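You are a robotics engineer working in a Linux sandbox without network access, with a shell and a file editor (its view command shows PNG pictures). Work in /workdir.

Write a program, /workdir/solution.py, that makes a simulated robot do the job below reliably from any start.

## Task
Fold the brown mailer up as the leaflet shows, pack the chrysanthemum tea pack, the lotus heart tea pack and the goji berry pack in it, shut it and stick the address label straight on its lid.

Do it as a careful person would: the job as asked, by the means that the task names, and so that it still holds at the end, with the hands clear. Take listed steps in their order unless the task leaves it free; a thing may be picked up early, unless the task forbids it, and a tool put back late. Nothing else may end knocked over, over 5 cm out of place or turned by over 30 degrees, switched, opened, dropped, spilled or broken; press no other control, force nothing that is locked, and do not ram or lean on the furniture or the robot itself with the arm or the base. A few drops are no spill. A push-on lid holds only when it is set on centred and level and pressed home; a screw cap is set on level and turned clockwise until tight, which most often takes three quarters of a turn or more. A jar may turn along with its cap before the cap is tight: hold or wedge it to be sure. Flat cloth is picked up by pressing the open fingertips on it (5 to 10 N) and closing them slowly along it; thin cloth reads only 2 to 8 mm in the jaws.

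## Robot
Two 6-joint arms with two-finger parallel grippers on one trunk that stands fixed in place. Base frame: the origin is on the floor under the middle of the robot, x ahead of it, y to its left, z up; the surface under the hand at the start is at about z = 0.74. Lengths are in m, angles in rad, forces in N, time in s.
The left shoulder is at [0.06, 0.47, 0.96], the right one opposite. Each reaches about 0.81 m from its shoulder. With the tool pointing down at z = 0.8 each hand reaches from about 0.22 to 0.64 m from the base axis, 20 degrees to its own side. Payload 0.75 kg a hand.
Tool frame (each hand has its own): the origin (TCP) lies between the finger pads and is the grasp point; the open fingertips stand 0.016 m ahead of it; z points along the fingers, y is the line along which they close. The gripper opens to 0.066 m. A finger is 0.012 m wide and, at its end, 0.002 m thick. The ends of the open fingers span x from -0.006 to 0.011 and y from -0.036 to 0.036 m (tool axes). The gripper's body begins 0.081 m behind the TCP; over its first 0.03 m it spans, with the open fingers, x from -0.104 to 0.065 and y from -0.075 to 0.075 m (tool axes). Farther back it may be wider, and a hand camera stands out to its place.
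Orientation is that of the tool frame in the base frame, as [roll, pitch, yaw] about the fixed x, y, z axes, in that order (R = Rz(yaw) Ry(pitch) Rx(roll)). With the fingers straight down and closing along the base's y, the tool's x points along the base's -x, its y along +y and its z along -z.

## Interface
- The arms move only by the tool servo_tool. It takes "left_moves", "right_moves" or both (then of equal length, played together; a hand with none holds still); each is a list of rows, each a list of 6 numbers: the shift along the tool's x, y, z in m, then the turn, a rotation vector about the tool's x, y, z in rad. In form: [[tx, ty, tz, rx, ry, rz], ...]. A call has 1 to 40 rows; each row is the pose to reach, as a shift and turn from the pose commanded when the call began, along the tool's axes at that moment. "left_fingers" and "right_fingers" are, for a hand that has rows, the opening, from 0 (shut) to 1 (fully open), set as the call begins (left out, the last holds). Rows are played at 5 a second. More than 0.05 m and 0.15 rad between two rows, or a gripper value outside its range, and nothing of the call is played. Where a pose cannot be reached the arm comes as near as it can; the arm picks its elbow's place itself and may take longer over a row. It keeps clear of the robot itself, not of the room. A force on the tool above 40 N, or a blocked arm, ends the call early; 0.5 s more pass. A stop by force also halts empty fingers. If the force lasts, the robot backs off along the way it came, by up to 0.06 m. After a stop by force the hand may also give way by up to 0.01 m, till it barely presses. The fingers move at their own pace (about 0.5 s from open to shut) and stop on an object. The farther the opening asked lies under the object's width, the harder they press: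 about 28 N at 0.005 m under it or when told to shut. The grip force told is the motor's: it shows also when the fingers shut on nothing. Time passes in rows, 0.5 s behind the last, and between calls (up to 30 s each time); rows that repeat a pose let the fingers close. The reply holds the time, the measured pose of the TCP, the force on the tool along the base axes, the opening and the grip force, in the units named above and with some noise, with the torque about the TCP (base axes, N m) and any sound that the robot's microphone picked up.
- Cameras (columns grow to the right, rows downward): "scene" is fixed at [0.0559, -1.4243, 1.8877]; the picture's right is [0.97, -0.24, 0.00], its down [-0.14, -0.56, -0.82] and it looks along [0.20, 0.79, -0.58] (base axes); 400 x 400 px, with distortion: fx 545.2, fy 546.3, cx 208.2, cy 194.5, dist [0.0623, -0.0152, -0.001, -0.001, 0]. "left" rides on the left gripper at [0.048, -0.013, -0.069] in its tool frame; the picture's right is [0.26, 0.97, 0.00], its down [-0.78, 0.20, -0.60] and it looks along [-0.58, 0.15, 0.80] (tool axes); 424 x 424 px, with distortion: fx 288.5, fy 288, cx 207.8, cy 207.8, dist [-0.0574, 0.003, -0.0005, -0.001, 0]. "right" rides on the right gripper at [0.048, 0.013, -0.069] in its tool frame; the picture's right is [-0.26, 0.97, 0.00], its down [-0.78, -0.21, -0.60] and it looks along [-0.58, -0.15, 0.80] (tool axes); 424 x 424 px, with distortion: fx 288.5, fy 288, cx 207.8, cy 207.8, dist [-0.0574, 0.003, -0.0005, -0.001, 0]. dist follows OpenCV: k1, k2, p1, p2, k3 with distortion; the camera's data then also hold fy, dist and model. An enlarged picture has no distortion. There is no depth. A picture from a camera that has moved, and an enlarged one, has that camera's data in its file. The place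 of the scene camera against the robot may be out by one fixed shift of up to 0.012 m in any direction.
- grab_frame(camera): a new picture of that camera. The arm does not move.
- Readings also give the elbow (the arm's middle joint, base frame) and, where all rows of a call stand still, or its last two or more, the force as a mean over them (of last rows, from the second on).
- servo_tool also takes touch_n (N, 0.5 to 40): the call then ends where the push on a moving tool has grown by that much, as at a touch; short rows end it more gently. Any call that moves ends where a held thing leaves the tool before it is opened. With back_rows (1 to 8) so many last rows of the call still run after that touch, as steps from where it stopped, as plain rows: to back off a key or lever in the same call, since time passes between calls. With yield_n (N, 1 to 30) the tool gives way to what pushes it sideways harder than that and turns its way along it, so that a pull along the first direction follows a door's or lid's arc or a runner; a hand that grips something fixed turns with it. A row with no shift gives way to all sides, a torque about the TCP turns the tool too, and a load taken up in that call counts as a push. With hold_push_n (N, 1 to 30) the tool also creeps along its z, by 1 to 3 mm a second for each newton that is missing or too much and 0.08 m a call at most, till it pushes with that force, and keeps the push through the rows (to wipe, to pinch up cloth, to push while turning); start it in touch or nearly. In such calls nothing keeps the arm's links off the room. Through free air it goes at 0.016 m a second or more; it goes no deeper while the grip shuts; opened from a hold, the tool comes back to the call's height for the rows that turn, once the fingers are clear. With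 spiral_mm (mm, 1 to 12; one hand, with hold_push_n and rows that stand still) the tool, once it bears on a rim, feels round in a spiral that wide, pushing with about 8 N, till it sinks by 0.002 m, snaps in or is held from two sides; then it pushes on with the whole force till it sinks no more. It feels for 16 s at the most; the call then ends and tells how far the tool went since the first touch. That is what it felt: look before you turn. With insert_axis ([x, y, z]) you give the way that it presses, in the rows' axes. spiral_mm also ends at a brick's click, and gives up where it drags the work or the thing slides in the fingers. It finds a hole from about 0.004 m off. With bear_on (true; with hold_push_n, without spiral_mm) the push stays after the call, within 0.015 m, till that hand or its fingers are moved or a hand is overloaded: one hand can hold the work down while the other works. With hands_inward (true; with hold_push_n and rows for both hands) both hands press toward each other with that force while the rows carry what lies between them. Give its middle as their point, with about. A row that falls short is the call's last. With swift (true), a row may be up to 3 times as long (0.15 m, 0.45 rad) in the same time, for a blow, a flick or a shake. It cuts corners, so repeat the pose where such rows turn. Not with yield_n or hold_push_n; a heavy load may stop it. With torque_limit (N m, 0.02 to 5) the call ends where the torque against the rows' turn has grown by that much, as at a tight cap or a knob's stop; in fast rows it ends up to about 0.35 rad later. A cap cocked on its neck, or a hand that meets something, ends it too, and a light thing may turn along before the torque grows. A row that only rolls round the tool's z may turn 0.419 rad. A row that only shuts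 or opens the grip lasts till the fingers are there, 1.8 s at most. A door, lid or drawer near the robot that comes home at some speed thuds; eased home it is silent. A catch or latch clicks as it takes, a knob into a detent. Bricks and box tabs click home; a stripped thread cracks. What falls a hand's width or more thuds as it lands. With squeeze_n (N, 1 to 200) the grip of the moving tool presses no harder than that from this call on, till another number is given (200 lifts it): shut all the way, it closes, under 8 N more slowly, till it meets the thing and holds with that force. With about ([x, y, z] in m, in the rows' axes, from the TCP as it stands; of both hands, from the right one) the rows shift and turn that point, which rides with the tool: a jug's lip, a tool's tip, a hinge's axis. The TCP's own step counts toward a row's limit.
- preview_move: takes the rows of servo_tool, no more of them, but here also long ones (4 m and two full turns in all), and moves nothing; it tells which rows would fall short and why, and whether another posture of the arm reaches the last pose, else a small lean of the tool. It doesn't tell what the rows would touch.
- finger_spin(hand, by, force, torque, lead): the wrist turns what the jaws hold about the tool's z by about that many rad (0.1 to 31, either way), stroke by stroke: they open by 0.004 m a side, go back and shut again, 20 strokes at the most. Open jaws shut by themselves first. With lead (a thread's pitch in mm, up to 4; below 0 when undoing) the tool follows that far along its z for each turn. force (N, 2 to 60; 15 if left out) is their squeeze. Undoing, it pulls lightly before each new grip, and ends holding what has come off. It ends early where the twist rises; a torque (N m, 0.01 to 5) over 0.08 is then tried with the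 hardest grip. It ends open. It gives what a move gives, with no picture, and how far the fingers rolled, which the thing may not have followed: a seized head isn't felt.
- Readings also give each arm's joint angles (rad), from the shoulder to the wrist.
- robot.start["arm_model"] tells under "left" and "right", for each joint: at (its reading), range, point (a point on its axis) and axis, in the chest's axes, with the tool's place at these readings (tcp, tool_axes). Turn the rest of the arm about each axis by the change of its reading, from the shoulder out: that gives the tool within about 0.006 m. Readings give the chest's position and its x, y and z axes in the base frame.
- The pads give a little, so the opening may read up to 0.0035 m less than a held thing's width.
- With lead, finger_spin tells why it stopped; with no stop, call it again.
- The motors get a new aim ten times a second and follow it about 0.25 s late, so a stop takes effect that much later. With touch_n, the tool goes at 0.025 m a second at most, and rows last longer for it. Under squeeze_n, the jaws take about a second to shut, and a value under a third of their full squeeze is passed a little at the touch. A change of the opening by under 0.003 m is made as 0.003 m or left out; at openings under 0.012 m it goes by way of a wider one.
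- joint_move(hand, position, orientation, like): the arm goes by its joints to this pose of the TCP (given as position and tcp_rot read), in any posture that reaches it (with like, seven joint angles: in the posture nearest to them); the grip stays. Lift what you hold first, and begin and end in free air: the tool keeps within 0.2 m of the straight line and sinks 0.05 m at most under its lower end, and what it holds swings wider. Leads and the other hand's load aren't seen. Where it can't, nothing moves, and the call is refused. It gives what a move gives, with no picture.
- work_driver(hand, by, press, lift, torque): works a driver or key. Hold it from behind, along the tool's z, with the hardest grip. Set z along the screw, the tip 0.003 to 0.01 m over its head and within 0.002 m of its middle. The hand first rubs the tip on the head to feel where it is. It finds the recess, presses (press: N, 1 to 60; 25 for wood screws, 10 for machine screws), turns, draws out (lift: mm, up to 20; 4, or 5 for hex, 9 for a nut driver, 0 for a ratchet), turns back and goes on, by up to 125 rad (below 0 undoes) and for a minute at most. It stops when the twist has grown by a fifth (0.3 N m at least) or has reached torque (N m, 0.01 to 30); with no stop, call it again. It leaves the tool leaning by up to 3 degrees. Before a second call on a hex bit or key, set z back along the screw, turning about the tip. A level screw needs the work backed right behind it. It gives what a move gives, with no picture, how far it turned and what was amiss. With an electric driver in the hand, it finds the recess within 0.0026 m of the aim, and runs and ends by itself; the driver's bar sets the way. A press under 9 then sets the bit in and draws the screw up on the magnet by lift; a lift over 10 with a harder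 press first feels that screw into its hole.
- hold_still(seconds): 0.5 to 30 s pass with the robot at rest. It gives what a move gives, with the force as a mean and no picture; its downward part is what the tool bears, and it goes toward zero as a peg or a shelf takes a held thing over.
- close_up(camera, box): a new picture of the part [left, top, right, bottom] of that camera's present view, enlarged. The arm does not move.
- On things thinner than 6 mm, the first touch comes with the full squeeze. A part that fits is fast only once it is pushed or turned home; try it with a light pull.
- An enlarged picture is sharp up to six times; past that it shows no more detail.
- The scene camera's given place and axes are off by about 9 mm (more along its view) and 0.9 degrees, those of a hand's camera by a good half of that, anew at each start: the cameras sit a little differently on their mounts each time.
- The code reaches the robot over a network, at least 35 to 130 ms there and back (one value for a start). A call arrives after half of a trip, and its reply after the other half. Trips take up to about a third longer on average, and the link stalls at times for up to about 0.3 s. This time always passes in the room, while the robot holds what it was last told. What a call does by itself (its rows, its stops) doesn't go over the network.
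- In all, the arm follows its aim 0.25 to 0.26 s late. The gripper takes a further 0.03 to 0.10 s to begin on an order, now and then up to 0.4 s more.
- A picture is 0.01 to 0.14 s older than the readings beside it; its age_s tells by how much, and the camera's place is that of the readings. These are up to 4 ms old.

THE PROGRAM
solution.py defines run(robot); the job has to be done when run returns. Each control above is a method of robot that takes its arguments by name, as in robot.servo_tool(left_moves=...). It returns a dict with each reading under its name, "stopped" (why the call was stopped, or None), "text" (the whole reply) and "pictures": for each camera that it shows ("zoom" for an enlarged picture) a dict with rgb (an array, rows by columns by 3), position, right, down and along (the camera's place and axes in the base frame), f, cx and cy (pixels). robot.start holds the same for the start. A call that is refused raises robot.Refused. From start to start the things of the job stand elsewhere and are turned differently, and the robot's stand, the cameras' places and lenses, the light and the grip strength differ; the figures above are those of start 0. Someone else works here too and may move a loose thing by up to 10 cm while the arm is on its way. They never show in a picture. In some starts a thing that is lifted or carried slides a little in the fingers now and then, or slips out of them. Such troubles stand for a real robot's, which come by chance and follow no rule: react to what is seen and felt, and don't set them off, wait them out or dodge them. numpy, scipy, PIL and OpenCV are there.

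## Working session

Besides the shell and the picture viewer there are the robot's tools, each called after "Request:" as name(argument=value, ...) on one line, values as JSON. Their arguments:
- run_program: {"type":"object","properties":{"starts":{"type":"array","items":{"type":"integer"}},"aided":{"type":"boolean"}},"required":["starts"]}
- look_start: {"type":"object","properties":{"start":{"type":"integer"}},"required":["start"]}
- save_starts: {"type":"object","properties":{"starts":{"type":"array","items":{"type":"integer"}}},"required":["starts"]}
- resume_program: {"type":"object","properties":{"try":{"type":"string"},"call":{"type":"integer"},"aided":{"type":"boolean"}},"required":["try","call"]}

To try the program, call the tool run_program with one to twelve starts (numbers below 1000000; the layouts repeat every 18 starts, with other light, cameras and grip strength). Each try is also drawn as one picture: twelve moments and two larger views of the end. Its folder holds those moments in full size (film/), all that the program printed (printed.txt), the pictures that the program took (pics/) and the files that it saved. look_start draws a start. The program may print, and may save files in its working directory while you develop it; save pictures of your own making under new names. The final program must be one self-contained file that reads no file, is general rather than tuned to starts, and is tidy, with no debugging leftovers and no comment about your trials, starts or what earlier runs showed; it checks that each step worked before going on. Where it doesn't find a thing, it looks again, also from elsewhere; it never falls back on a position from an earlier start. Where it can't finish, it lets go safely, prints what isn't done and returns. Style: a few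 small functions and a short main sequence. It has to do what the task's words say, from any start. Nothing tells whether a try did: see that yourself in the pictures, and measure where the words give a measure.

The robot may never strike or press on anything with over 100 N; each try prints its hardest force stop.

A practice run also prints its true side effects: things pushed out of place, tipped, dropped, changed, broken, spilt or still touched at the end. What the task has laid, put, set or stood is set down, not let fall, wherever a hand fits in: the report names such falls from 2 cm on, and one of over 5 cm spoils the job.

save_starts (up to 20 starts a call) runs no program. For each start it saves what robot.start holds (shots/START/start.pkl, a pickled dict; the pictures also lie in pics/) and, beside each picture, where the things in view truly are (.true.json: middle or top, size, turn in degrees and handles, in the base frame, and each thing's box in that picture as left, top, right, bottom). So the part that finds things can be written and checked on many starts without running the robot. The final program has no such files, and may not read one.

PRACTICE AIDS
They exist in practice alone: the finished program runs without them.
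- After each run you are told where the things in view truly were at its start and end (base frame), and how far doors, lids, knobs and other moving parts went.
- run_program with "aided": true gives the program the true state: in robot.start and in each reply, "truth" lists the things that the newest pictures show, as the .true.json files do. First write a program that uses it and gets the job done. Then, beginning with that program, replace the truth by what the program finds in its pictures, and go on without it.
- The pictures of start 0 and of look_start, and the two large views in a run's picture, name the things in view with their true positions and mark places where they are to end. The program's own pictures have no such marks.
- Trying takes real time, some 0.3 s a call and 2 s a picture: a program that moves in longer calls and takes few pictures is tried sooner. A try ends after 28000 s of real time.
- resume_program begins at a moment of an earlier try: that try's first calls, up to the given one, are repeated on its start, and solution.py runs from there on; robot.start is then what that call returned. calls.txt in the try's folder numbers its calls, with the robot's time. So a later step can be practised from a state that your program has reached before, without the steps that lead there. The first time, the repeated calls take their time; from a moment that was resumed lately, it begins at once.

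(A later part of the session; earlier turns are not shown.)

```bash
cd /workdir && cat src/a_motion* 
```

```text
"""Folds the mailer, packs the three tea packs, shuts the lid and sticks the label on it.

Poses are 4 x 4 matrices in the base frame, in m. Points on the mailer and on other things are given in mm in the
thing's own frame: u from the front wall toward the lid, v to the left, z up. Angles of creases are in degrees.
"""
import contextlib
import copy
import itertools

import cv2
import numpy as np
from numpy import degrees, radians
from numpy.linalg import inv, norm
from scipy.spatial.transform import Rotation

TABLE = 0.74
U, V, UP = np.eye(3)
NO_PUSH = np.zeros(3)
TIP = np.array([0.003, 0, 0.0155])
FULL_OPENING = 66


class Trouble(Exception):
    """A move or a step did not go as planned."""


# ---------------------------------------------------------------- geometry

def turn(axis, angle):
    return cv2.Rodrigues(np.asarray(axis, float) * angle)[0]


def pose(axes=np.eye(3), origin=(0, 0, 0)):
    matrix = np.eye(4)
    matrix[:3, :3], matrix[:3, 3] = axes, origin
    return matrix


def from_twist(twist):
    return pose(turn(twist[3:], 1), twist[:3])


def to_twist(matrix):
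    return np.r_[matrix[:3, 3], Rotation.from_matrix(matrix[:3, :3]).as_rotvec()]


def apply(matrix, points):
    return np.asarray(points) @ matrix[:3, :3].T + matrix[:3, 3]


def unit(vector):
    return np.asarray(vector, float) / norm(vector)


def shifted(matrix, shift):
    return pose(origin=shift) @ matrix


def on_table(x, y, yaw=0):
    return pose(turn(UP, radians(yaw)), [x, y, TABLE])


def yaw_of(matrix):
    return degrees(np.arctan2(matrix[1, 0], matrix[0, 0]))


def heading(azimuth, dip=0):
    azimuth, dip = radians([azimuth, dip])
    return np.array([np.cos(azimuth) * np.cos(dip), np.sin(azimuth) * np.cos(dip), -np.sin(dip)])


def tool_axes(along, across):
    """Tool axes with z along the given way and x as near as can be to across."""
    z = unit(along)
    x = unit(across - z * np.dot(across, z))
    return np.column_stack([x, np.cross(z, x), z])


def tool_at(frame, place, along, across, point=TIP):
    """The tool pose that puts a point of the tool on a place (mm) of a frame."""
    axes = tool_axes(along, across)
    return frame @ pose(axes, np.array(place) / 1000 - axes @ point)


def between(start, end, step=0.025, angle=0.12, count=1):
    """At least count evenly spaced poses after start, up to end."""
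    rotation, shift = to_twist(inv(start) @ end)[3:], end[:3, 3] - start[:3, 3]
    count = int(np.ceil(max(count, norm(shift) / step, norm(rotation) / angle)))
    return [pose(start[:3, :3] @ turn(rotation, t), start[:3, 3] + shift * t) for t in np.arange(1, count + 1) / count]


# ---------------------------------------------------------------- arms

JOINT_RANGE = np.array([[-3.054, -1.815, 0.035, -3.054, -1.8326, -3.054], [3.054, 1.2217, 3.1067, 3.054, 2.199, 3.054]])
JOINT_STIFFNESS = np.array([160, 260, 400, 70, 110, 20])
UPPER_ARM, FOREARM, HAND = np.array([0.0595, 0, 0.3]), 0.3, 0.1998


class Arm:
    """One arm: its kinematics, a model of its soft joints, and moves given as true poses of the tool.

    A goal is a pose, or a pair of a pose and the force (N, base axes) with which the fingertip is to push there.
    """

    def __init__(self, rig, name, side):
        self.rig, self.name, self.side = rig, name, side
        self.shoulder = np.array([0.06, side * 0.47, 0.96])
        self.offsets, self.bias = np.zeros(6), np.zeros(6)
        axes = [[0.256 * side, -0.7758, -0.5767], [0.9667, 0.2055 * side, 0.1525 * side], [0, -0.5966, 0.8026]]
        self.mount = pose(Rotation.from_matrix(axes).as_matrix(), [0.0478, -0.0127 * side, -0.0696])
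        self.holding = False
        self.settle()

    def chain(self, q):
        """The tool's pose, the elbow and the wrist at these joint angles."""
        upper = turn(UP, -self.side * q[0]) @ turn(V, q[1])
        fore = upper @ turn(V, q[2])
        axes = fore @ turn(UP, -self.side * q[3]) @ turn(V, q[4]) @ turn(UP, -self.side * q[5])
        elbow = self.shoulder + upper @ UPPER_ARM
        wrist = elbow + FOREARM * fore[:, 2]
        return pose(axes, wrist + HAND * axes[:, 2]), elbow, wrist

    def forward(self, q):
        return self.chain(q)[0]

    def inverse(self, goal, near=None):
        """Joint angles for a tool pose: those nearest to near, or else with the wrist bent the usual way."""
        wrist = goal[:3, 3] - HAND * goal[:3, 2] - self.shoulder
        upper, crook = norm(UPPER_ARM), np.arctan2(UPPER_ARM[0], UPPER_ARM[2])
        cosine = (wrist @ wrist - upper ** 2 - FOREARM ** 2) / (2 * upper * FOREARM)
        if abs(cosine) > 1:
            raise Trouble(f'out of the {self.name} arm\'s reach')
        waist, bend = np.arctan2(wrist[1], wrist[0]), np.arccos(cosine)
        rise = np.arctan2(norm(wrist[:2]), wrist[2]) - np.arctan2(FOREARM * np.sin(bend), upper + FOREARM * cosine)
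        rest = (turn(UP, waist) @ turn(V, rise + bend)).T @ goal[:3, :3]
        signs = np.array([-self.side, 1, 1, -self.side, 1, -self.side])
        both = [signs * [waist, rise - crook, bend + crook, np.arctan2(k * rest[1, 2], k * rest[0, 2]),
                         k * np.arccos(np.clip(rest[2, 2], -1, 1)), np.arctan2(k * rest[2, 1], -k * rest[2, 0])]
                for k in (1, -1)]
        if near is None:
            return both[0]
        return min((near + (q - near + np.pi) % (2 * np.pi) - np.pi for q in both), key=lambda q: abs(q - near).sum())

    def room(self, q):
        """How far (rad) these joint angles are from the nearest end of a joint's range."""
        return min((q - self.offsets - JOINT_RANGE[0]).min(), (JOINT_RANGE[1] - q + self.offsets).min())

    def ease_of(self, goal):
        """How far (rad) a pose is from the joints' ends and from a straight wrist; below 0 if out of reach."""
        try:
            q = self.inverse(goal)
        except Trouble:
            return -1
        return min(self.room(q), q[4])

    def jacobian(self, q):
        tip = apply(self.forward(q), TIP)
        return np.array([apply(self.forward(q + 1e-6 * step), TIP) - tip for step in np.eye(6)]).T / 1e-6

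    def slack(self, q):
        """By how much (rad) each joint trails its command through friction, and by how much it sags."""
        tool, elbow, wrist = self.chain(q)
        masses = 0.6 * elbow + 0.375 * (elbow + wrist) + 0.9 * (wrist + 0.1 * tool[:3, 2]) - 2.25 * self.shoulder
        load = 9.81 * masses @ turn(UP, -self.side * q[0])[:, 0]
        return np.array([2.5, 7 + 1.6 * load, 7, 2.5, 3.5, 2.5]) / 1000, np.array([0, 4.5 + 2.4 * load, 5.5, -2.3, 0, 0]) / 1000

    def reading(self, what):
        return np.array(self.rig.reply[f'{self.name}_{what}'])

    def read_pose(self):
        return pose(Rotation.from_euler('xyz', self.reading('tcp_rot')).as_matrix(), self.reading('position'))

    def joints(self):
        """The joint angles as read, refined by the finer reading of the tool's pose."""
        coarse = np.delete(self.reading('joint angles'), 2)
        try:
            fine = self.inverse(self.read_pose(), coarse)
        except Trouble:
            return coarse
        return fine if abs(fine - coarse).max() < 0.02 else coarse

    def actual(self):
        return self.forward(self.joints() + self.offsets)

    def goal(self):
        return self.forward(self.aim + self.offsets)

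    def miss(self):
        return apply(self.goal(), TIP) - apply(self.actual(), TIP)

    def opening(self):
        return 1000 * float(self.reading('width'))

    def at(self, frame, place, lean_u, lean_v, azimuth, point=TIP):
        """The tool on a place with its body leaning by these slopes; all is mirrored for the right arm."""
        mirror = np.array([1, self.side, 1])
        return tool_at(frame, place * mirror, [-lean_u, -lean_v, -1] * mirror, heading(azimuth) * mirror, point * mirror)

    def way_in(self, frame, vector):
        """A direction given in a frame, mirrored for the right arm, in base axes."""
        return frame[:3, :3] @ (vector * np.array([1, self.side, 1]))

    def settle(self):
        """Makes the commanded pose equal to the pose as read, so that later rows start from a known pose."""
        position, angles = self.reading('position').round(4), self.reading('tcp_rot').round(3)
        self.command = pose(Rotation.from_euler('xyz', angles).as_matrix(), position)
        self.aim = self.joints() + self.slack(self.joints())[1]
        self.way, self.push, self.settled = np.zeros(6), NO_PUSH, False
        with contextlib.suppress(Trouble):
            self.rig.call('joint_move', hand=self.name, position=position.tolist(), orientation=angles.tolist())
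            self.settled = True

    def commands(self, path):
        """For each pair of joint angles and push: the pose to command, and the arm's state once it is there."""
        aim, way, push, rows = self.aim, self.way, self.push, []
        for q, force in path:
            give = self.jacobian(q).T / JOINT_STIFFNESS[:, None]
            q = q - self.offsets
            way = np.clip(way + (q - aim + 0.15 * give @ (force - push)) / 0.003, -1, 1)
            aim, push = q, force
            friction, sag = self.slack(q)
            rows.append((self.forward(q + give @ push + friction * way - sag + self.bias), aim, way, push))
        return rows

    def checked(self, q):
        """The joint angles with the wrist's roll kept a little inside its range, if they are within reach."""
        roll = np.clip(q[5], JOINT_RANGE[0, 5] + 0.05, JOINT_RANGE[1, 5] - 0.05)
        if abs(roll - q[5]) > 0.4 or self.room(np.r_[q[:5], 0]) < 0:
            raise Trouble(f'beyond a joint\'s range in the {self.name} arm')
        return np.r_[q[:5], roll]

    def line(self, goals, step=0.025):
        """The path that runs straight through the goals."""
        start, q, push, path = self.goal(), self.aim + self.offsets, self.push, []
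        for goal in goals:
            end, force = goal if isinstance(goal, tuple) else (goal, NO_PUSH)
            poses = between(start, end, step, count=max(1, norm(force - push) / 6))
            for i, middle in enumerate(poses, 1):
                q = self.checked(self.inverse(middle, q))
                path.append((q, push + (force - push) * i / len(poses)))
            start, push = end, force
        return path

    def swing(self, goals):
        """The path on which the joints turn evenly from goal to goal."""
        start, path, shares = self.aim + self.offsets, [], np.linspace(0, 1, 41)
        for goal in goals:
            end = self.inverse(goal)
            end = self.checked(np.r_[end[:5], (end[5] + 3) % (2 * np.pi) - 3])
            poses = [self.forward(start + (end - start) * t) for t in shares]
            steps = np.array([to_twist(inv(a) @ b) for a, b in zip(poses, poses[1:])])
            rows = np.r_[0, np.maximum(norm(steps[:, :3], axis=1) / 0.04, norm(steps[:, 3:], axis=1) / 0.135).cumsum()]
            marks = np.linspace(0, rows[-1], int(rows[-1]) + 2)[1:]
            path += [(start + (end - start) * t, NO_PUSH) for t in np.interp(marks, rows, shares)]
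            start = end
        return path

    def go(self, *goals, step=0.025, **options):
        self.rig.go({self: goals}, step, **options)

    def fly(self, *goals, **options):
        self.rig.fly({self: goals}, **options)

    def grip(self, opening, rows=3, **options):
        self.go(*[(self.goal(), self.push)] * rows, opening=opening, **options)

    def learn(self, gain):
        error = np.clip(self.aim - self.joints() - 0.002 * self.way, -0.01, 0.01)
        self.bias = np.clip(self.bias + gain * error, -0.012, 0.012)

    def trim(self):
        """In free air, takes out what is left between the goal and the place reached."""
        for _ in range(2):
            if norm(self.miss()) < 0.002:
                return
            error = self.aim - self.joints()
            self.learn(0.7 * (self.way * np.sign(error) > 0.9))
            self.way = np.where(abs(error) > 0.003, np.sign(error), self.way)
            self.go((self.goal(), self.push))

    def rise(self, height=0.1):
        self.go(shifted(self.goal(), 0.008 * UP), shifted(self.goal(), height * UP))

    def bear(self, force):
        """Presses down until the force reads as asked."""
        for _ in range(6):
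            short = force - self.reading('ft_force')[2]
            if abs(short) < 3:
                return
            self.go((self.goal(), self.push - np.clip(0.7 * short, -8, 10) * UP))

    def touch_down(self, goal, force):
        """Comes down on the surface at the goal and presses on it."""
        self.go(shifted(goal, 0.012 * UP))
        self.go(shifted(goal, 0.002 * UP), (shifted(goal, 0.002 * UP), -min(6, force / 2) * UP), step=0.006)
        self.bear(force)

    def crease(self, normal, rounds=8):
        """Keeps the fingertip on its goal against a crease that slowly gives, with 27 N at most."""
        for _ in range(rounds):
            more = min(np.clip(800 * self.miss() @ normal, -4, 4), 27 + self.reading('ft_force') @ normal)
            self.go((self.goal(), self.push + more * normal))


class Rig:
    """The robot with its two arms."""

    def __init__(self, robot):
        self.robot, self.reply, self.clicks = robot, robot.start, 0
        self.arms = self.left, self.right = Arm(self, 'left', 1), Arm(self, 'right', -1)
        self.left.other, self.right.other = self.right, self.left

    def call(self, name, **arguments):
        try:
            reply = getattr(self.robot, name)(**arguments)
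        except self.robot.Refused as refusal:
            raise Trouble(f'{name} was refused: {refusal}') from None
        if 'left_position' in reply:
            self.reply = reply
        self.clicks += str(reply.get('heard')).count('click')
        return reply

    def wait(self, seconds):
        self.call('hold_still', seconds=seconds)

    def go(self, goals, step=0.025, **options):
        self.play({arm: arm.line(poses, step) for arm, poses in goals.items()}, **options)

    def fly(self, goals, **options):
        for arm in goals:
            if not arm.settled:
                arm.settle()
        paths = {arm: arm.swing(poses) for arm, poses in goals.items()}
        self.play(paths, **options)
        for arm, path in paths.items():
            arm.learn(0.3 * (abs(path[-1][0] - path[-3:][0][0]) > 0.01))

    def play(self, paths, opening=None, **options):
        """Plays the arms' paths together; the opening (mm) is set as they begin."""
        length = max(map(len, paths.values()))
        plans = {arm: arm.commands(path + path[-1:] * (length - len(path))) for arm, path in paths.items()}
        if opening is not None:
            options.update({f'{arm.name}_fingers': min(1, opening / FULL_OPENING) for arm in paths})
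        rows, last = [], {arm: arm.command for arm in paths}
        for i in range(length):
            count = max(len(between(last[arm], plans[arm][i][0], 0.048, 0.145)) for arm in paths)
            parts = [between(last[arm], plans[arm][i][0], 1, 4, count) for arm in paths]
            rows += [(i, dict(zip(paths, poses))) for poses in zip(*parts)]
            last = rows[-1][1]
        for first in range(0, len(rows), 40):
            part = rows[first:first + 40]
            moves = {f'{arm.name}_moves': [to_twist(inv(arm.command) @ row[arm]).tolist() for _, row in part] for arm in paths}
            reply = self.call('servo_tool', **moves, **options)
            for arm in paths:
                arm.command = part[-1][1][arm]
                _, arm.aim, arm.way, arm.push = plans[arm][part[-1][0]]
            stop = reply['stopped'] or ('out of reach' in reply['text'] and 'a pose was out of reach')
            if stop:
                for arm in paths:
                    arm.settle()
                if 'left the tool' not in stop or any(arm.holding for arm in paths):
                    raise Trouble(stop)
                done = part[min(int(stop.split('row ')[1].split()[0]), len(part)) - 1][0]
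                return self.play({arm: path[min(done, len(path) - 1):] for arm, path in paths.items()}, **options)
```

```bash
cd /workdir && cat src/b_model* src/c_track*
```

```text
# ---------------------------------------------------------------- the mailer's shape

def mailer_panels():
    """For each panel of the flat blank: its parent, a point of its crease, the way out from it, and its outline."""
    def mirrored(half):
        return half + [(u, -v) for u, v in half[::-1]]

    panels = {
        'base': (None, None, None, mirrored([(-59, 98.2), (59, 98.2)])),
        'front': ('base', (-59, 0), (-1, 0), mirrored([(-113, 0.1), (-115, 6.5), (-119, 10), (-124, 11), (-124, 95), (-59, 95)])),
        'back': ('base', (59, 0), (1, 0), mirrored([(59, 95), (124, 95)])),
        'lid': ('back', (124, 0), (1, 0), mirrored([(124, 87), (238.7, 87)])),
        'tuck': ('lid', (238.7, 0), (1, 0), mirrored([(238.7, 82.5), (275, 82.5), (282.3, 81), (290.4, 75.8), (295, 69), (297.3, 60)])),
    }
    ear = [(62.6, 95), (62.6, 146), (66.5, 150), (106, 150), (120.3, 124.3), (122, 95)]
    wing = [(126.5, 87), (128.2, 96.5), (131.7, 105), (138, 114), (148, 124.3), (162, 135), (174.6, 142.8), (211.7, 142.8), (232, 87)]
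    for side, name in ((1, 'left'), (-1, 'right')):
        for panel, parent, crease, outline in (
                ('front ear', 'front', 95, [(-u, v) for u, v in ear[::-1]]),
                ('back ear', 'back', 95, ear),
                ('wing', 'lid', 87, wing),
                ('outer', 'base', 98.2, [(-60.4, 98.2), (-60.4, 163.4), (60.4, 163.4), (60.4, 98.2)]),
                ('top', f'{name} outer', 163.4, [(-56.4, 163.4), (-56.1, 170.2), (56.1, 170.2), (56.4, 163.4)]),
                ('inner', f'{name} top', 170.2, [(-56.1, 170.2), (-53.3, 233.5), (53.3, 233.5), (56.1, 170.2)])):
            panels[f'{name} {panel}'] = (parent, (0, side * crease), (0, side), [(u, side * v) for u, v in outline[::side]])
    return panels


PANELS = mailer_panels()
NAMES = list(PANELS)
CARD = 0.003


def crease_line(name):
    """A point (m) and the axis of a panel's crease in the flat blank."""
    _, point, out, _ = PANELS[name]
    return np.array([point[0] / 1000, point[1] / 1000, CARD / 2]), np.array([out[1], -out[0], 0.])


def folded(angles):
    """For each panel, the transform from the flat blank to its place at these crease angles."""
    frames = {'base': np.eye(4)}
    for name in NAMES[1:]:
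        point, axis = crease_line(name)
        axes = turn(axis, radians(angles.get(name, 0)))
        frames[name] = frames[PANELS[name][0]] @ pose(axes, point - axes @ point)
    return frames


def spot(angles, panel, u, v, z=0):
    """Where a point of the flat blank lies when it is folded to these angles."""
    return apply(folded(angles)[panel], np.array([u, v, z]) / 1000) * 1000


def carries(name, panel):
    """Whether the panel moves when the crease of that name is folded."""
    return panel is not None and (panel == name or carries(name, PANELS[panel][0]))


def panel_map():
    """The number of the panel at each mm of the flat blank, which lies round the middle of this picture."""
    picture = np.full((640, 640), -1, np.int16)
    for i, name in enumerate(NAMES):
        cv2.fillPoly(picture, [np.int32((np.array(PANELS[name][3]) + 320) * 8)], i, shift=3)
    return picture


PANEL_MAP = panel_map()


def panel_at(points):
    cells = np.clip(np.nan_to_num(points[..., :2]) * 1000 + 320.5, 0, 639).astype(int)
    return PANEL_MAP[cells[..., 1], cells[..., 0]]


def outline_points(outline, spacing):
    """Evenly spaced points (m) on a clockwise outline (mm), and the way out at each."""
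    points, outward = [], []
    corners = np.c_[np.array(outline, float), np.zeros(len(outline))]
    for start, end in zip(corners, np.roll(corners, -1, 0)):
        count = int(round(norm(end - start) / spacing))
        points += [(start + (end - start) * (i + 0.5) / count) / 1000 for i in range(count)]
        outward += [np.cross(UP, unit(end - start))] * count
    return np.array(points), np.array(outward)


def mailer_edges():
    """Points on the panels' edges, the way out, the panel, and the panel whose crease it is (0 at a cut edge)."""
    edges = []
    for i, name in enumerate(NAMES):
        points, outward = outline_points(PANELS[name][3], 5)
        for point, out, beyond in zip(points, outward, panel_at(points + 0.002 * outward)):
            joined = beyond >= 0 and (PANELS[NAMES[beyond]][0] == name or PANELS[name][0] == NAMES[beyond])
            edges.append((point, out, i, max(i, beyond) if joined else 0))
    return [np.array(column) for column in zip(*edges)]


EDGE_POINT, EDGE_OUT, EDGE_PANEL, EDGE_CREASE = mailer_edges()
CARRIES = np.array([[carries(name, panel) for name in NAMES[1:]] for panel in NAMES])


# ---------------------------------------------------------------- pictures

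def sample(picture, pixels):
    pixels = pixels.astype(np.float32)
    return cv2.remap(picture, pixels[..., 0], pixels[..., 1], cv2.INTER_LINEAR, borderMode=cv2.BORDER_CONSTANT)


def blur(picture, sigma):
    return cv2.GaussianBlur(picture, (0, 0), sigma)


def hand_parts(opening):
    """Corners (m, tool frame) of convex pieces that make up a hand: the two fingers first."""
    def corners(*ranges):
        return np.array(list(itertools.product(*ranges))) / 1000

    half = opening / 2
    fingers = [np.vstack([corners((-2, 8), (k * half, k * (half + 2)), (15.5,)),
                          corners((-23, 19), (k * (half + 5), k * (half + 27)), (-42,))]) for k in (1, -1)]
    return fingers + [corners((-28, 25), (-75, 75), (-111, -60)), corners((-40, 35), (-38, 38), (-215, -111)),
                      corners((-104, -28), (-24, 24), (-135, -85)), corners((25, 66), (-28, 28), (-95, -66))]


class View:
    """A hand camera's picture without distortion, the camera's pose, and where the hands don't hide the scene."""

    def __init__(self, arm):
        shot = arm.rig.call('grab_frame', camera=arm.name)['pictures'][arm.name]
        self.arm, self.joints = arm, arm.joints()
        self.camera = arm.actual() @ arm.mount
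        self.lens = np.array([[shot['f'], 0, shot['cx']], [0, shot.get('fy', shot['f']), shot['cy']], [0, 0, 1]])
        self.rgb = cv2.undistort(shot['rgb'], self.lens, np.array(shot.get('dist', [0.] * 5))).astype(np.float32)
        self.layers = None
        clear = np.zeros(self.rgb.shape[:2], np.float32)
        clear[2:-2, 2:-2] = 1
        for hand, count in ((arm, 2), (arm.other, None)):
            for part in hand_parts(hand.opening())[:count]:
                pixels = self.project(apply(hand.actual(), part))
                if abs(pixels).max() < 5000:
                    cv2.fillConvexPoly(clear, cv2.convexHull(np.int32(pixels)), 0)
        self.clear = cv2.erode(clear, np.ones((5, 5)))

    def project(self, points):
        """Pixels of points in the base frame; those behind the camera come far outside the picture."""
        local = apply(inv(self.camera), points) @ self.lens.T
        return np.where(local[..., 2:] > 0.02, local[..., :2] / np.maximum(local[..., 2:], 0.02), -1e4)

    def balanced(self):
        """Red, green and blue with the camera's colour cast and gain taken out."""
        return np.moveaxis(np.minimum(blur(self.rgb, 0.6) / self.arm.grey, 255), 2, 0) * self.arm.gain

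    def prepare(self):
        """Sets the layers: how brown a pixel is (grey 0, card 1), its log brightness, and whether it tells anything."""
        red, green, blue = self.balanced()
        brown = (red - blue) / ((blur(red, 2.5) + 12) * self.arm.brown)
        self.layers = np.dstack([np.clip(brown, -0.2, 1.4), np.log(green + 15), self.clear]).astype(np.float32)
        return self

    def slopes(self, points, normals):
        """How far each point's picture moves along its normal (px) for a shift of the point (m, base axes)."""
        local = apply(inv(self.camera), points)
        scaled = normals * np.diag(self.lens)[:2] / local[:, 2:]
        return np.c_[scaled, -(scaled * local[:, :2]).sum(1) / local[:, 2]] @ self.camera[:3, :3].T

    def camera_slopes(self, points, slopes):
        """The same for a twist of the camera."""
        return -np.c_[slopes @ self.camera[:3, :3], np.cross(points - self.camera[:3, 3], slopes) @ self.camera[:3, :3]]


def learn_colours(arm, views):
    """Learns how the grey table and the brown card look to an arm's camera."""
    pixels = np.concatenate([view.rgb[view.clear > 0][::7] for view in views])
    pixels = pixels[(pixels.max(1) > 45) & (pixels.max(1) < 250)] + 5
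    coolness = pixels[:, 2] / pixels[:, 0]
    card, grey = np.percentile(coolness, [8, 85])
    for _ in range(8):
        cool = coolness > (card + grey) / 2
        card, grey = np.median(coolness[~cool]), np.median(coolness[cool])
    cast = np.median(pixels[cool] / pixels[cool, :1], axis=0)
    arm.grey, arm.brown, arm.gain = cast / cast.max(), 1 - card / grey, 190 / np.median(pixels[~cool, 0])


def seen_edges(view, frames, angles):
    """The mailer's edge points in view: panel, place, pixel, normal in the picture, and whether card lies behind."""
    eye = view.camera[:3, 3]
    backward = inv(frames)
    eyes = backward[:, :3, :3] @ eye + backward[:, :3, 3]
    sight = eyes[EDGE_PANEL] - EDGE_POINT
    inside_seen = sight[:, 2] > CARD / 2
    bent = np.array([0] + [abs(angles.get(name, 0)) for name in NAMES[1:]])[EDGE_CREASE] > 30
    keep = (EDGE_CREASE == 0) | (bent & ~inside_seen)
    local = EDGE_POINT + CARD * np.outer(inside_seen != ((sight * EDGE_OUT).sum(1) > 0), UP)
    panel, local, out = EDGE_PANEL[keep], local[keep], EDGE_OUT[keep]
    axes = frames[panel, :3, :3]
    points = np.einsum('nij,nj->ni', axes, local) + frames[panel, :3, 3]
    out, along = np.einsum('nij,nj->ni', axes, out), np.einsum('nij,nj->ni', axes, np.cross(out, UP))
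    across = np.cross(along, points - eye)
    across *= np.sign((across * out).sum(1, keepdims=True)) / norm(across, axis=1, keepdims=True)
    pixels = view.project(points)
    tangents = view.project(points + 0.001 * along) - pixels
    normals = tangents[:, ::-1] * [1, -1] / (norm(tangents, axis=1, keepdims=True) + 1e-9)
    normals *= np.sign(((view.project(points + 0.001 * across) - pixels) * normals).sum(1, keepdims=True))
    rays = (points + 0.003 * across - eye) @ backward[:, :3, :3].transpose(0, 2, 1)
    share = (CARD / 2 - eyes[:, 2:]) / (rays[..., 2] + 1e-12)
    hit = (panel_at(eyes[:, None] + share[..., None] * rays) == np.arange(len(NAMES))[:, None]) & (share > 0)
    depth = (CARD / 2 - backward[:, 2, :3] @ points.T - backward[:, 2, 3:]) * np.sign(eyes[:, 2:])
    backed, keep = hit.any(0), (pixels > 0).all(1) & (pixels < len(view.rgb)).all(1) & ~(hit & (depth > 0.0017)).any(0)
    points += axes[:, :, 2] * (backed * (CARD / 2 - local[:, 2]))[:, None]
    return panel[keep], points[keep], view.project(points[keep]), normals[keep], backed[keep]


def match_edges(view, base, angles, reach):
    """Looks up to reach px across each edge. Gives panels, places, normals, offsets, strengths and scores."""
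    frames = base @ np.array(list(folded(angles).values()))
    panel, points, pixels, normals, backed = seen_edges(view, frames, angles)
    if not len(panel):
        return panel, points, normals, np.zeros(0), np.zeros(0), np.zeros(0)
    offsets = np.arange(-np.ceil(reach) - 4, np.ceil(reach) + 4.1)
    brown, light, clear = np.moveaxis(sample(view.layers, pixels[:, None] + normals[:, None] * offsets[:, None]), 2, 0)
    within, beyond = brown[:, :-6], brown[:, 6:]
    drop = (brown[:, 2:-4] - brown[:, 4:-2]) * np.clip(2.2 - 3 * beyond, 0, 1) / 0.25
    step = abs(light[:, 2:-4] - light[:, 4:-2]) * np.clip(3 * beyond - 0.6, 0, 1) / 0.2
    response = np.maximum(np.where(backed[:, None], step, drop), 0) * np.clip(3 * within - 0.6, 0, 1) * clear[:, 3:-3]
    offsets = offsets[3:-3]
    rating = response / (response + 0.5) * np.exp(-0.5 * (offsets / reach) ** 2)
    rows, best = np.arange(len(panel)), rating[:, 1:-1].argmax(1) + 1
    before, peak, after = (response[rows, best + k] for k in (-1, 0, 1))
    found = offsets[best] + np.clip(0.5 * (before - after) / np.minimum(before - 2 * peak + after, -1e-3), -1, 1)
    middle = len(offsets) // 2
    telling = (clear[:, middle + 3] > 0.5) & (light[:, [middle, middle + 6]].max(1) > np.log(42))
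    strength = rating[rows, best] * np.where(backed, 0.6, 1) * telling
    return panel, points, normals, found, strength, strength - np.where(backed, 0.2, 0.35) * telling


def rate_fit(views, base, angles, reach):
    return np.concatenate([match_edges(view, base, angles, reach)[-1] for view in views])


def refine_fit(views, base, angles, spread, camera_spread, reaches):
    """Fits the mailer's place, its creases and the cameras' poses to the edges in the views.

    spread and camera_spread tell how far each may be off: x, y, yaw and the creases; a twist for each camera.
    Gives the place, the angles and the information matrix; the views' cameras are corrected in place.
    """
    spread = np.r_[spread, np.tile(camera_spread, len(views))]
    total, own = np.zeros(len(spread)), len(NAMES) + 2
    for reach in reaches:
        frames, slopes, offsets, strengths = folded(angles), [], [], []
        lines = [(base[:3, 3], UP)] + [(apply(base @ frames[name], point), (base @ frames[name])[:3, :3] @ axis)
                                       for name in NAMES[1:] for point, axis in [crease_line(name)]]
        centres, axes = np.array(lines).transpose(1, 0, 2)
        for i, view in enumerate(views):
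            panel, points, normals, found, strength, _ = match_edges(view, base, angles, reach)
            shift, rows = view.slopes(points, normals), np.zeros((len(panel), len(spread)))
            rows[:, :2] = shift[:, :2]
            rows[:, 2:own] = (np.cross(axes, points[:, None] - centres) * shift[:, None]).sum(2)
            rows[:, 3:own] *= CARRIES[panel]
            rows[:, own + 6 * i:own + 6 * i + 6] = view.camera_slopes(points, shift)
            slopes.append(rows), offsets.append(found), strengths.append(strength)
        slopes, offsets, strengths = np.vstack(slopes), np.concatenate(offsets), np.concatenate(strengths)
        change = np.zeros(len(spread))
        for width in (reach / 1.5, reach / 3, reach / 3):
            weights = strengths ** 2 / (1 + ((offsets - slopes @ change) / width) ** 2) ** 2
            information = slopes.T @ (slopes * weights[:, None]) + np.diag(spread ** -2.)
            change = np.linalg.solve(information, slopes.T @ (weights * offsets) - total / spread ** 2)
        total += change
        base = shifted(base, [*change[:2], 0]) @ pose(turn(UP, change[2]))
        angles = {name: angles.get(name, 0) + more for name, more in zip(NAMES[1:], degrees(change[3:own]))}
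        for view, twist in zip(views, change[own:].reshape(-1, 6)):
            view.camera = view.camera @ from_twist(twist)
    return base, angles, information


class Mailer:
    """What is known of the mailer: its place and the angles of its creases."""

    def __init__(self, rig, place):
        self.rig, self.place, self.angles = rig, place, dict.fromkeys(NAMES[1:], 0.)
        self.play = dict.fromkeys(NAMES[1:], 0.5)

    def __getitem__(self, name):
        return self.angles[name]

    def know(self, angles, play):
        """Takes these angles as given, and notes by how many degrees they may change from one look to the next."""
        self.angles.update(angles)
        self.play.update(dict.fromkeys(angles, play))

    def squared(self):
        return on_table(*self.place[:2, 3])

    def park(self, *arms):
        """Flies the hands, or both, to where they are clear of the mailer and their cameras see it."""
        goals = {arm: [arm.at(self.squared(), [-100, 170, 200], -0.2, 0.25, 135)] for arm in arms or self.rig.arms}
        self.rig.fly(goals, opening=FULL_OPENING, squeeze_n=200)

    def views(self, arms, second):
        """Pictures from the parked hands, and if wanted from a second place beside the mailer."""
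        views = []
        if second:
            self.rig.fly({arm: [arm.at(self.squared(), [5, 250, 160], 0, 0, 80)] for arm in arms})
            views += [View(arm).prepare() for arm in arms]
            self.park(*arms)
        return views + [View(arm).prepare() for arm in arms]

    def fit(self, views, places, guesses):
        """The best fit from all these places and guessed angles: how well it fits, the place and the angles."""
        starts = [(place, {**self.angles, **dict(zip(guesses, angles))})
                  for place in places for angles in itertools.product(*guesses.values())]
        starts.sort(key=lambda start: -rate_fit(views, *start, 6).sum())
        spread = np.r_[0.01, 0.01, 0.1, radians([8 if name in guesses else self.play[name] for name in NAMES[1:]])]
        fits = []
        for start in starts[:10]:
            own = [copy.copy(view) for view in views]
            place, angles, _ = refine_fit(own, *start, spread, [0.001] * 3 + [0.004] * 3, [9, 7, 5, 4, 3, 2, 2])
            scores = rate_fit(own, place, angles, 2)
            fits.append((scores.sum(), scores.sum() / max(50, np.count_nonzero(scores)), place, angles))
        return max(fits, key=lambda fit: fit[0])[1:]

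    def look(self, *arms, guesses={}):
        """Brings the place and the angles up to date. guesses holds likely angles for creases that were worked on."""
        arms = arms or self.rig.arms
        self.park(*arms)
        views = self.views(arms, bool(guesses))
        quality, place, angles = self.fit(views, [self.place], guesses)
        if quality < 0.12:
            views += self.views(arms, not guesses)
            steps = np.arange(-0.1, 0.11, 0.02)
            places = [self.place @ pose(turn(UP, yaw), [x, y, 0]) for x in steps for y in steps for yaw in steps * 5]
            likely = {name: [np.median(angles)] for name, angles in guesses.items()}
            quality, place, angles = self.fit(views, [self.fit(views, places, likely)[1]], guesses)
        if quality < 0.08:
            raise Trouble('the mailer is not to be made out')
        self.place, self.angles = place, angles
        return place
```

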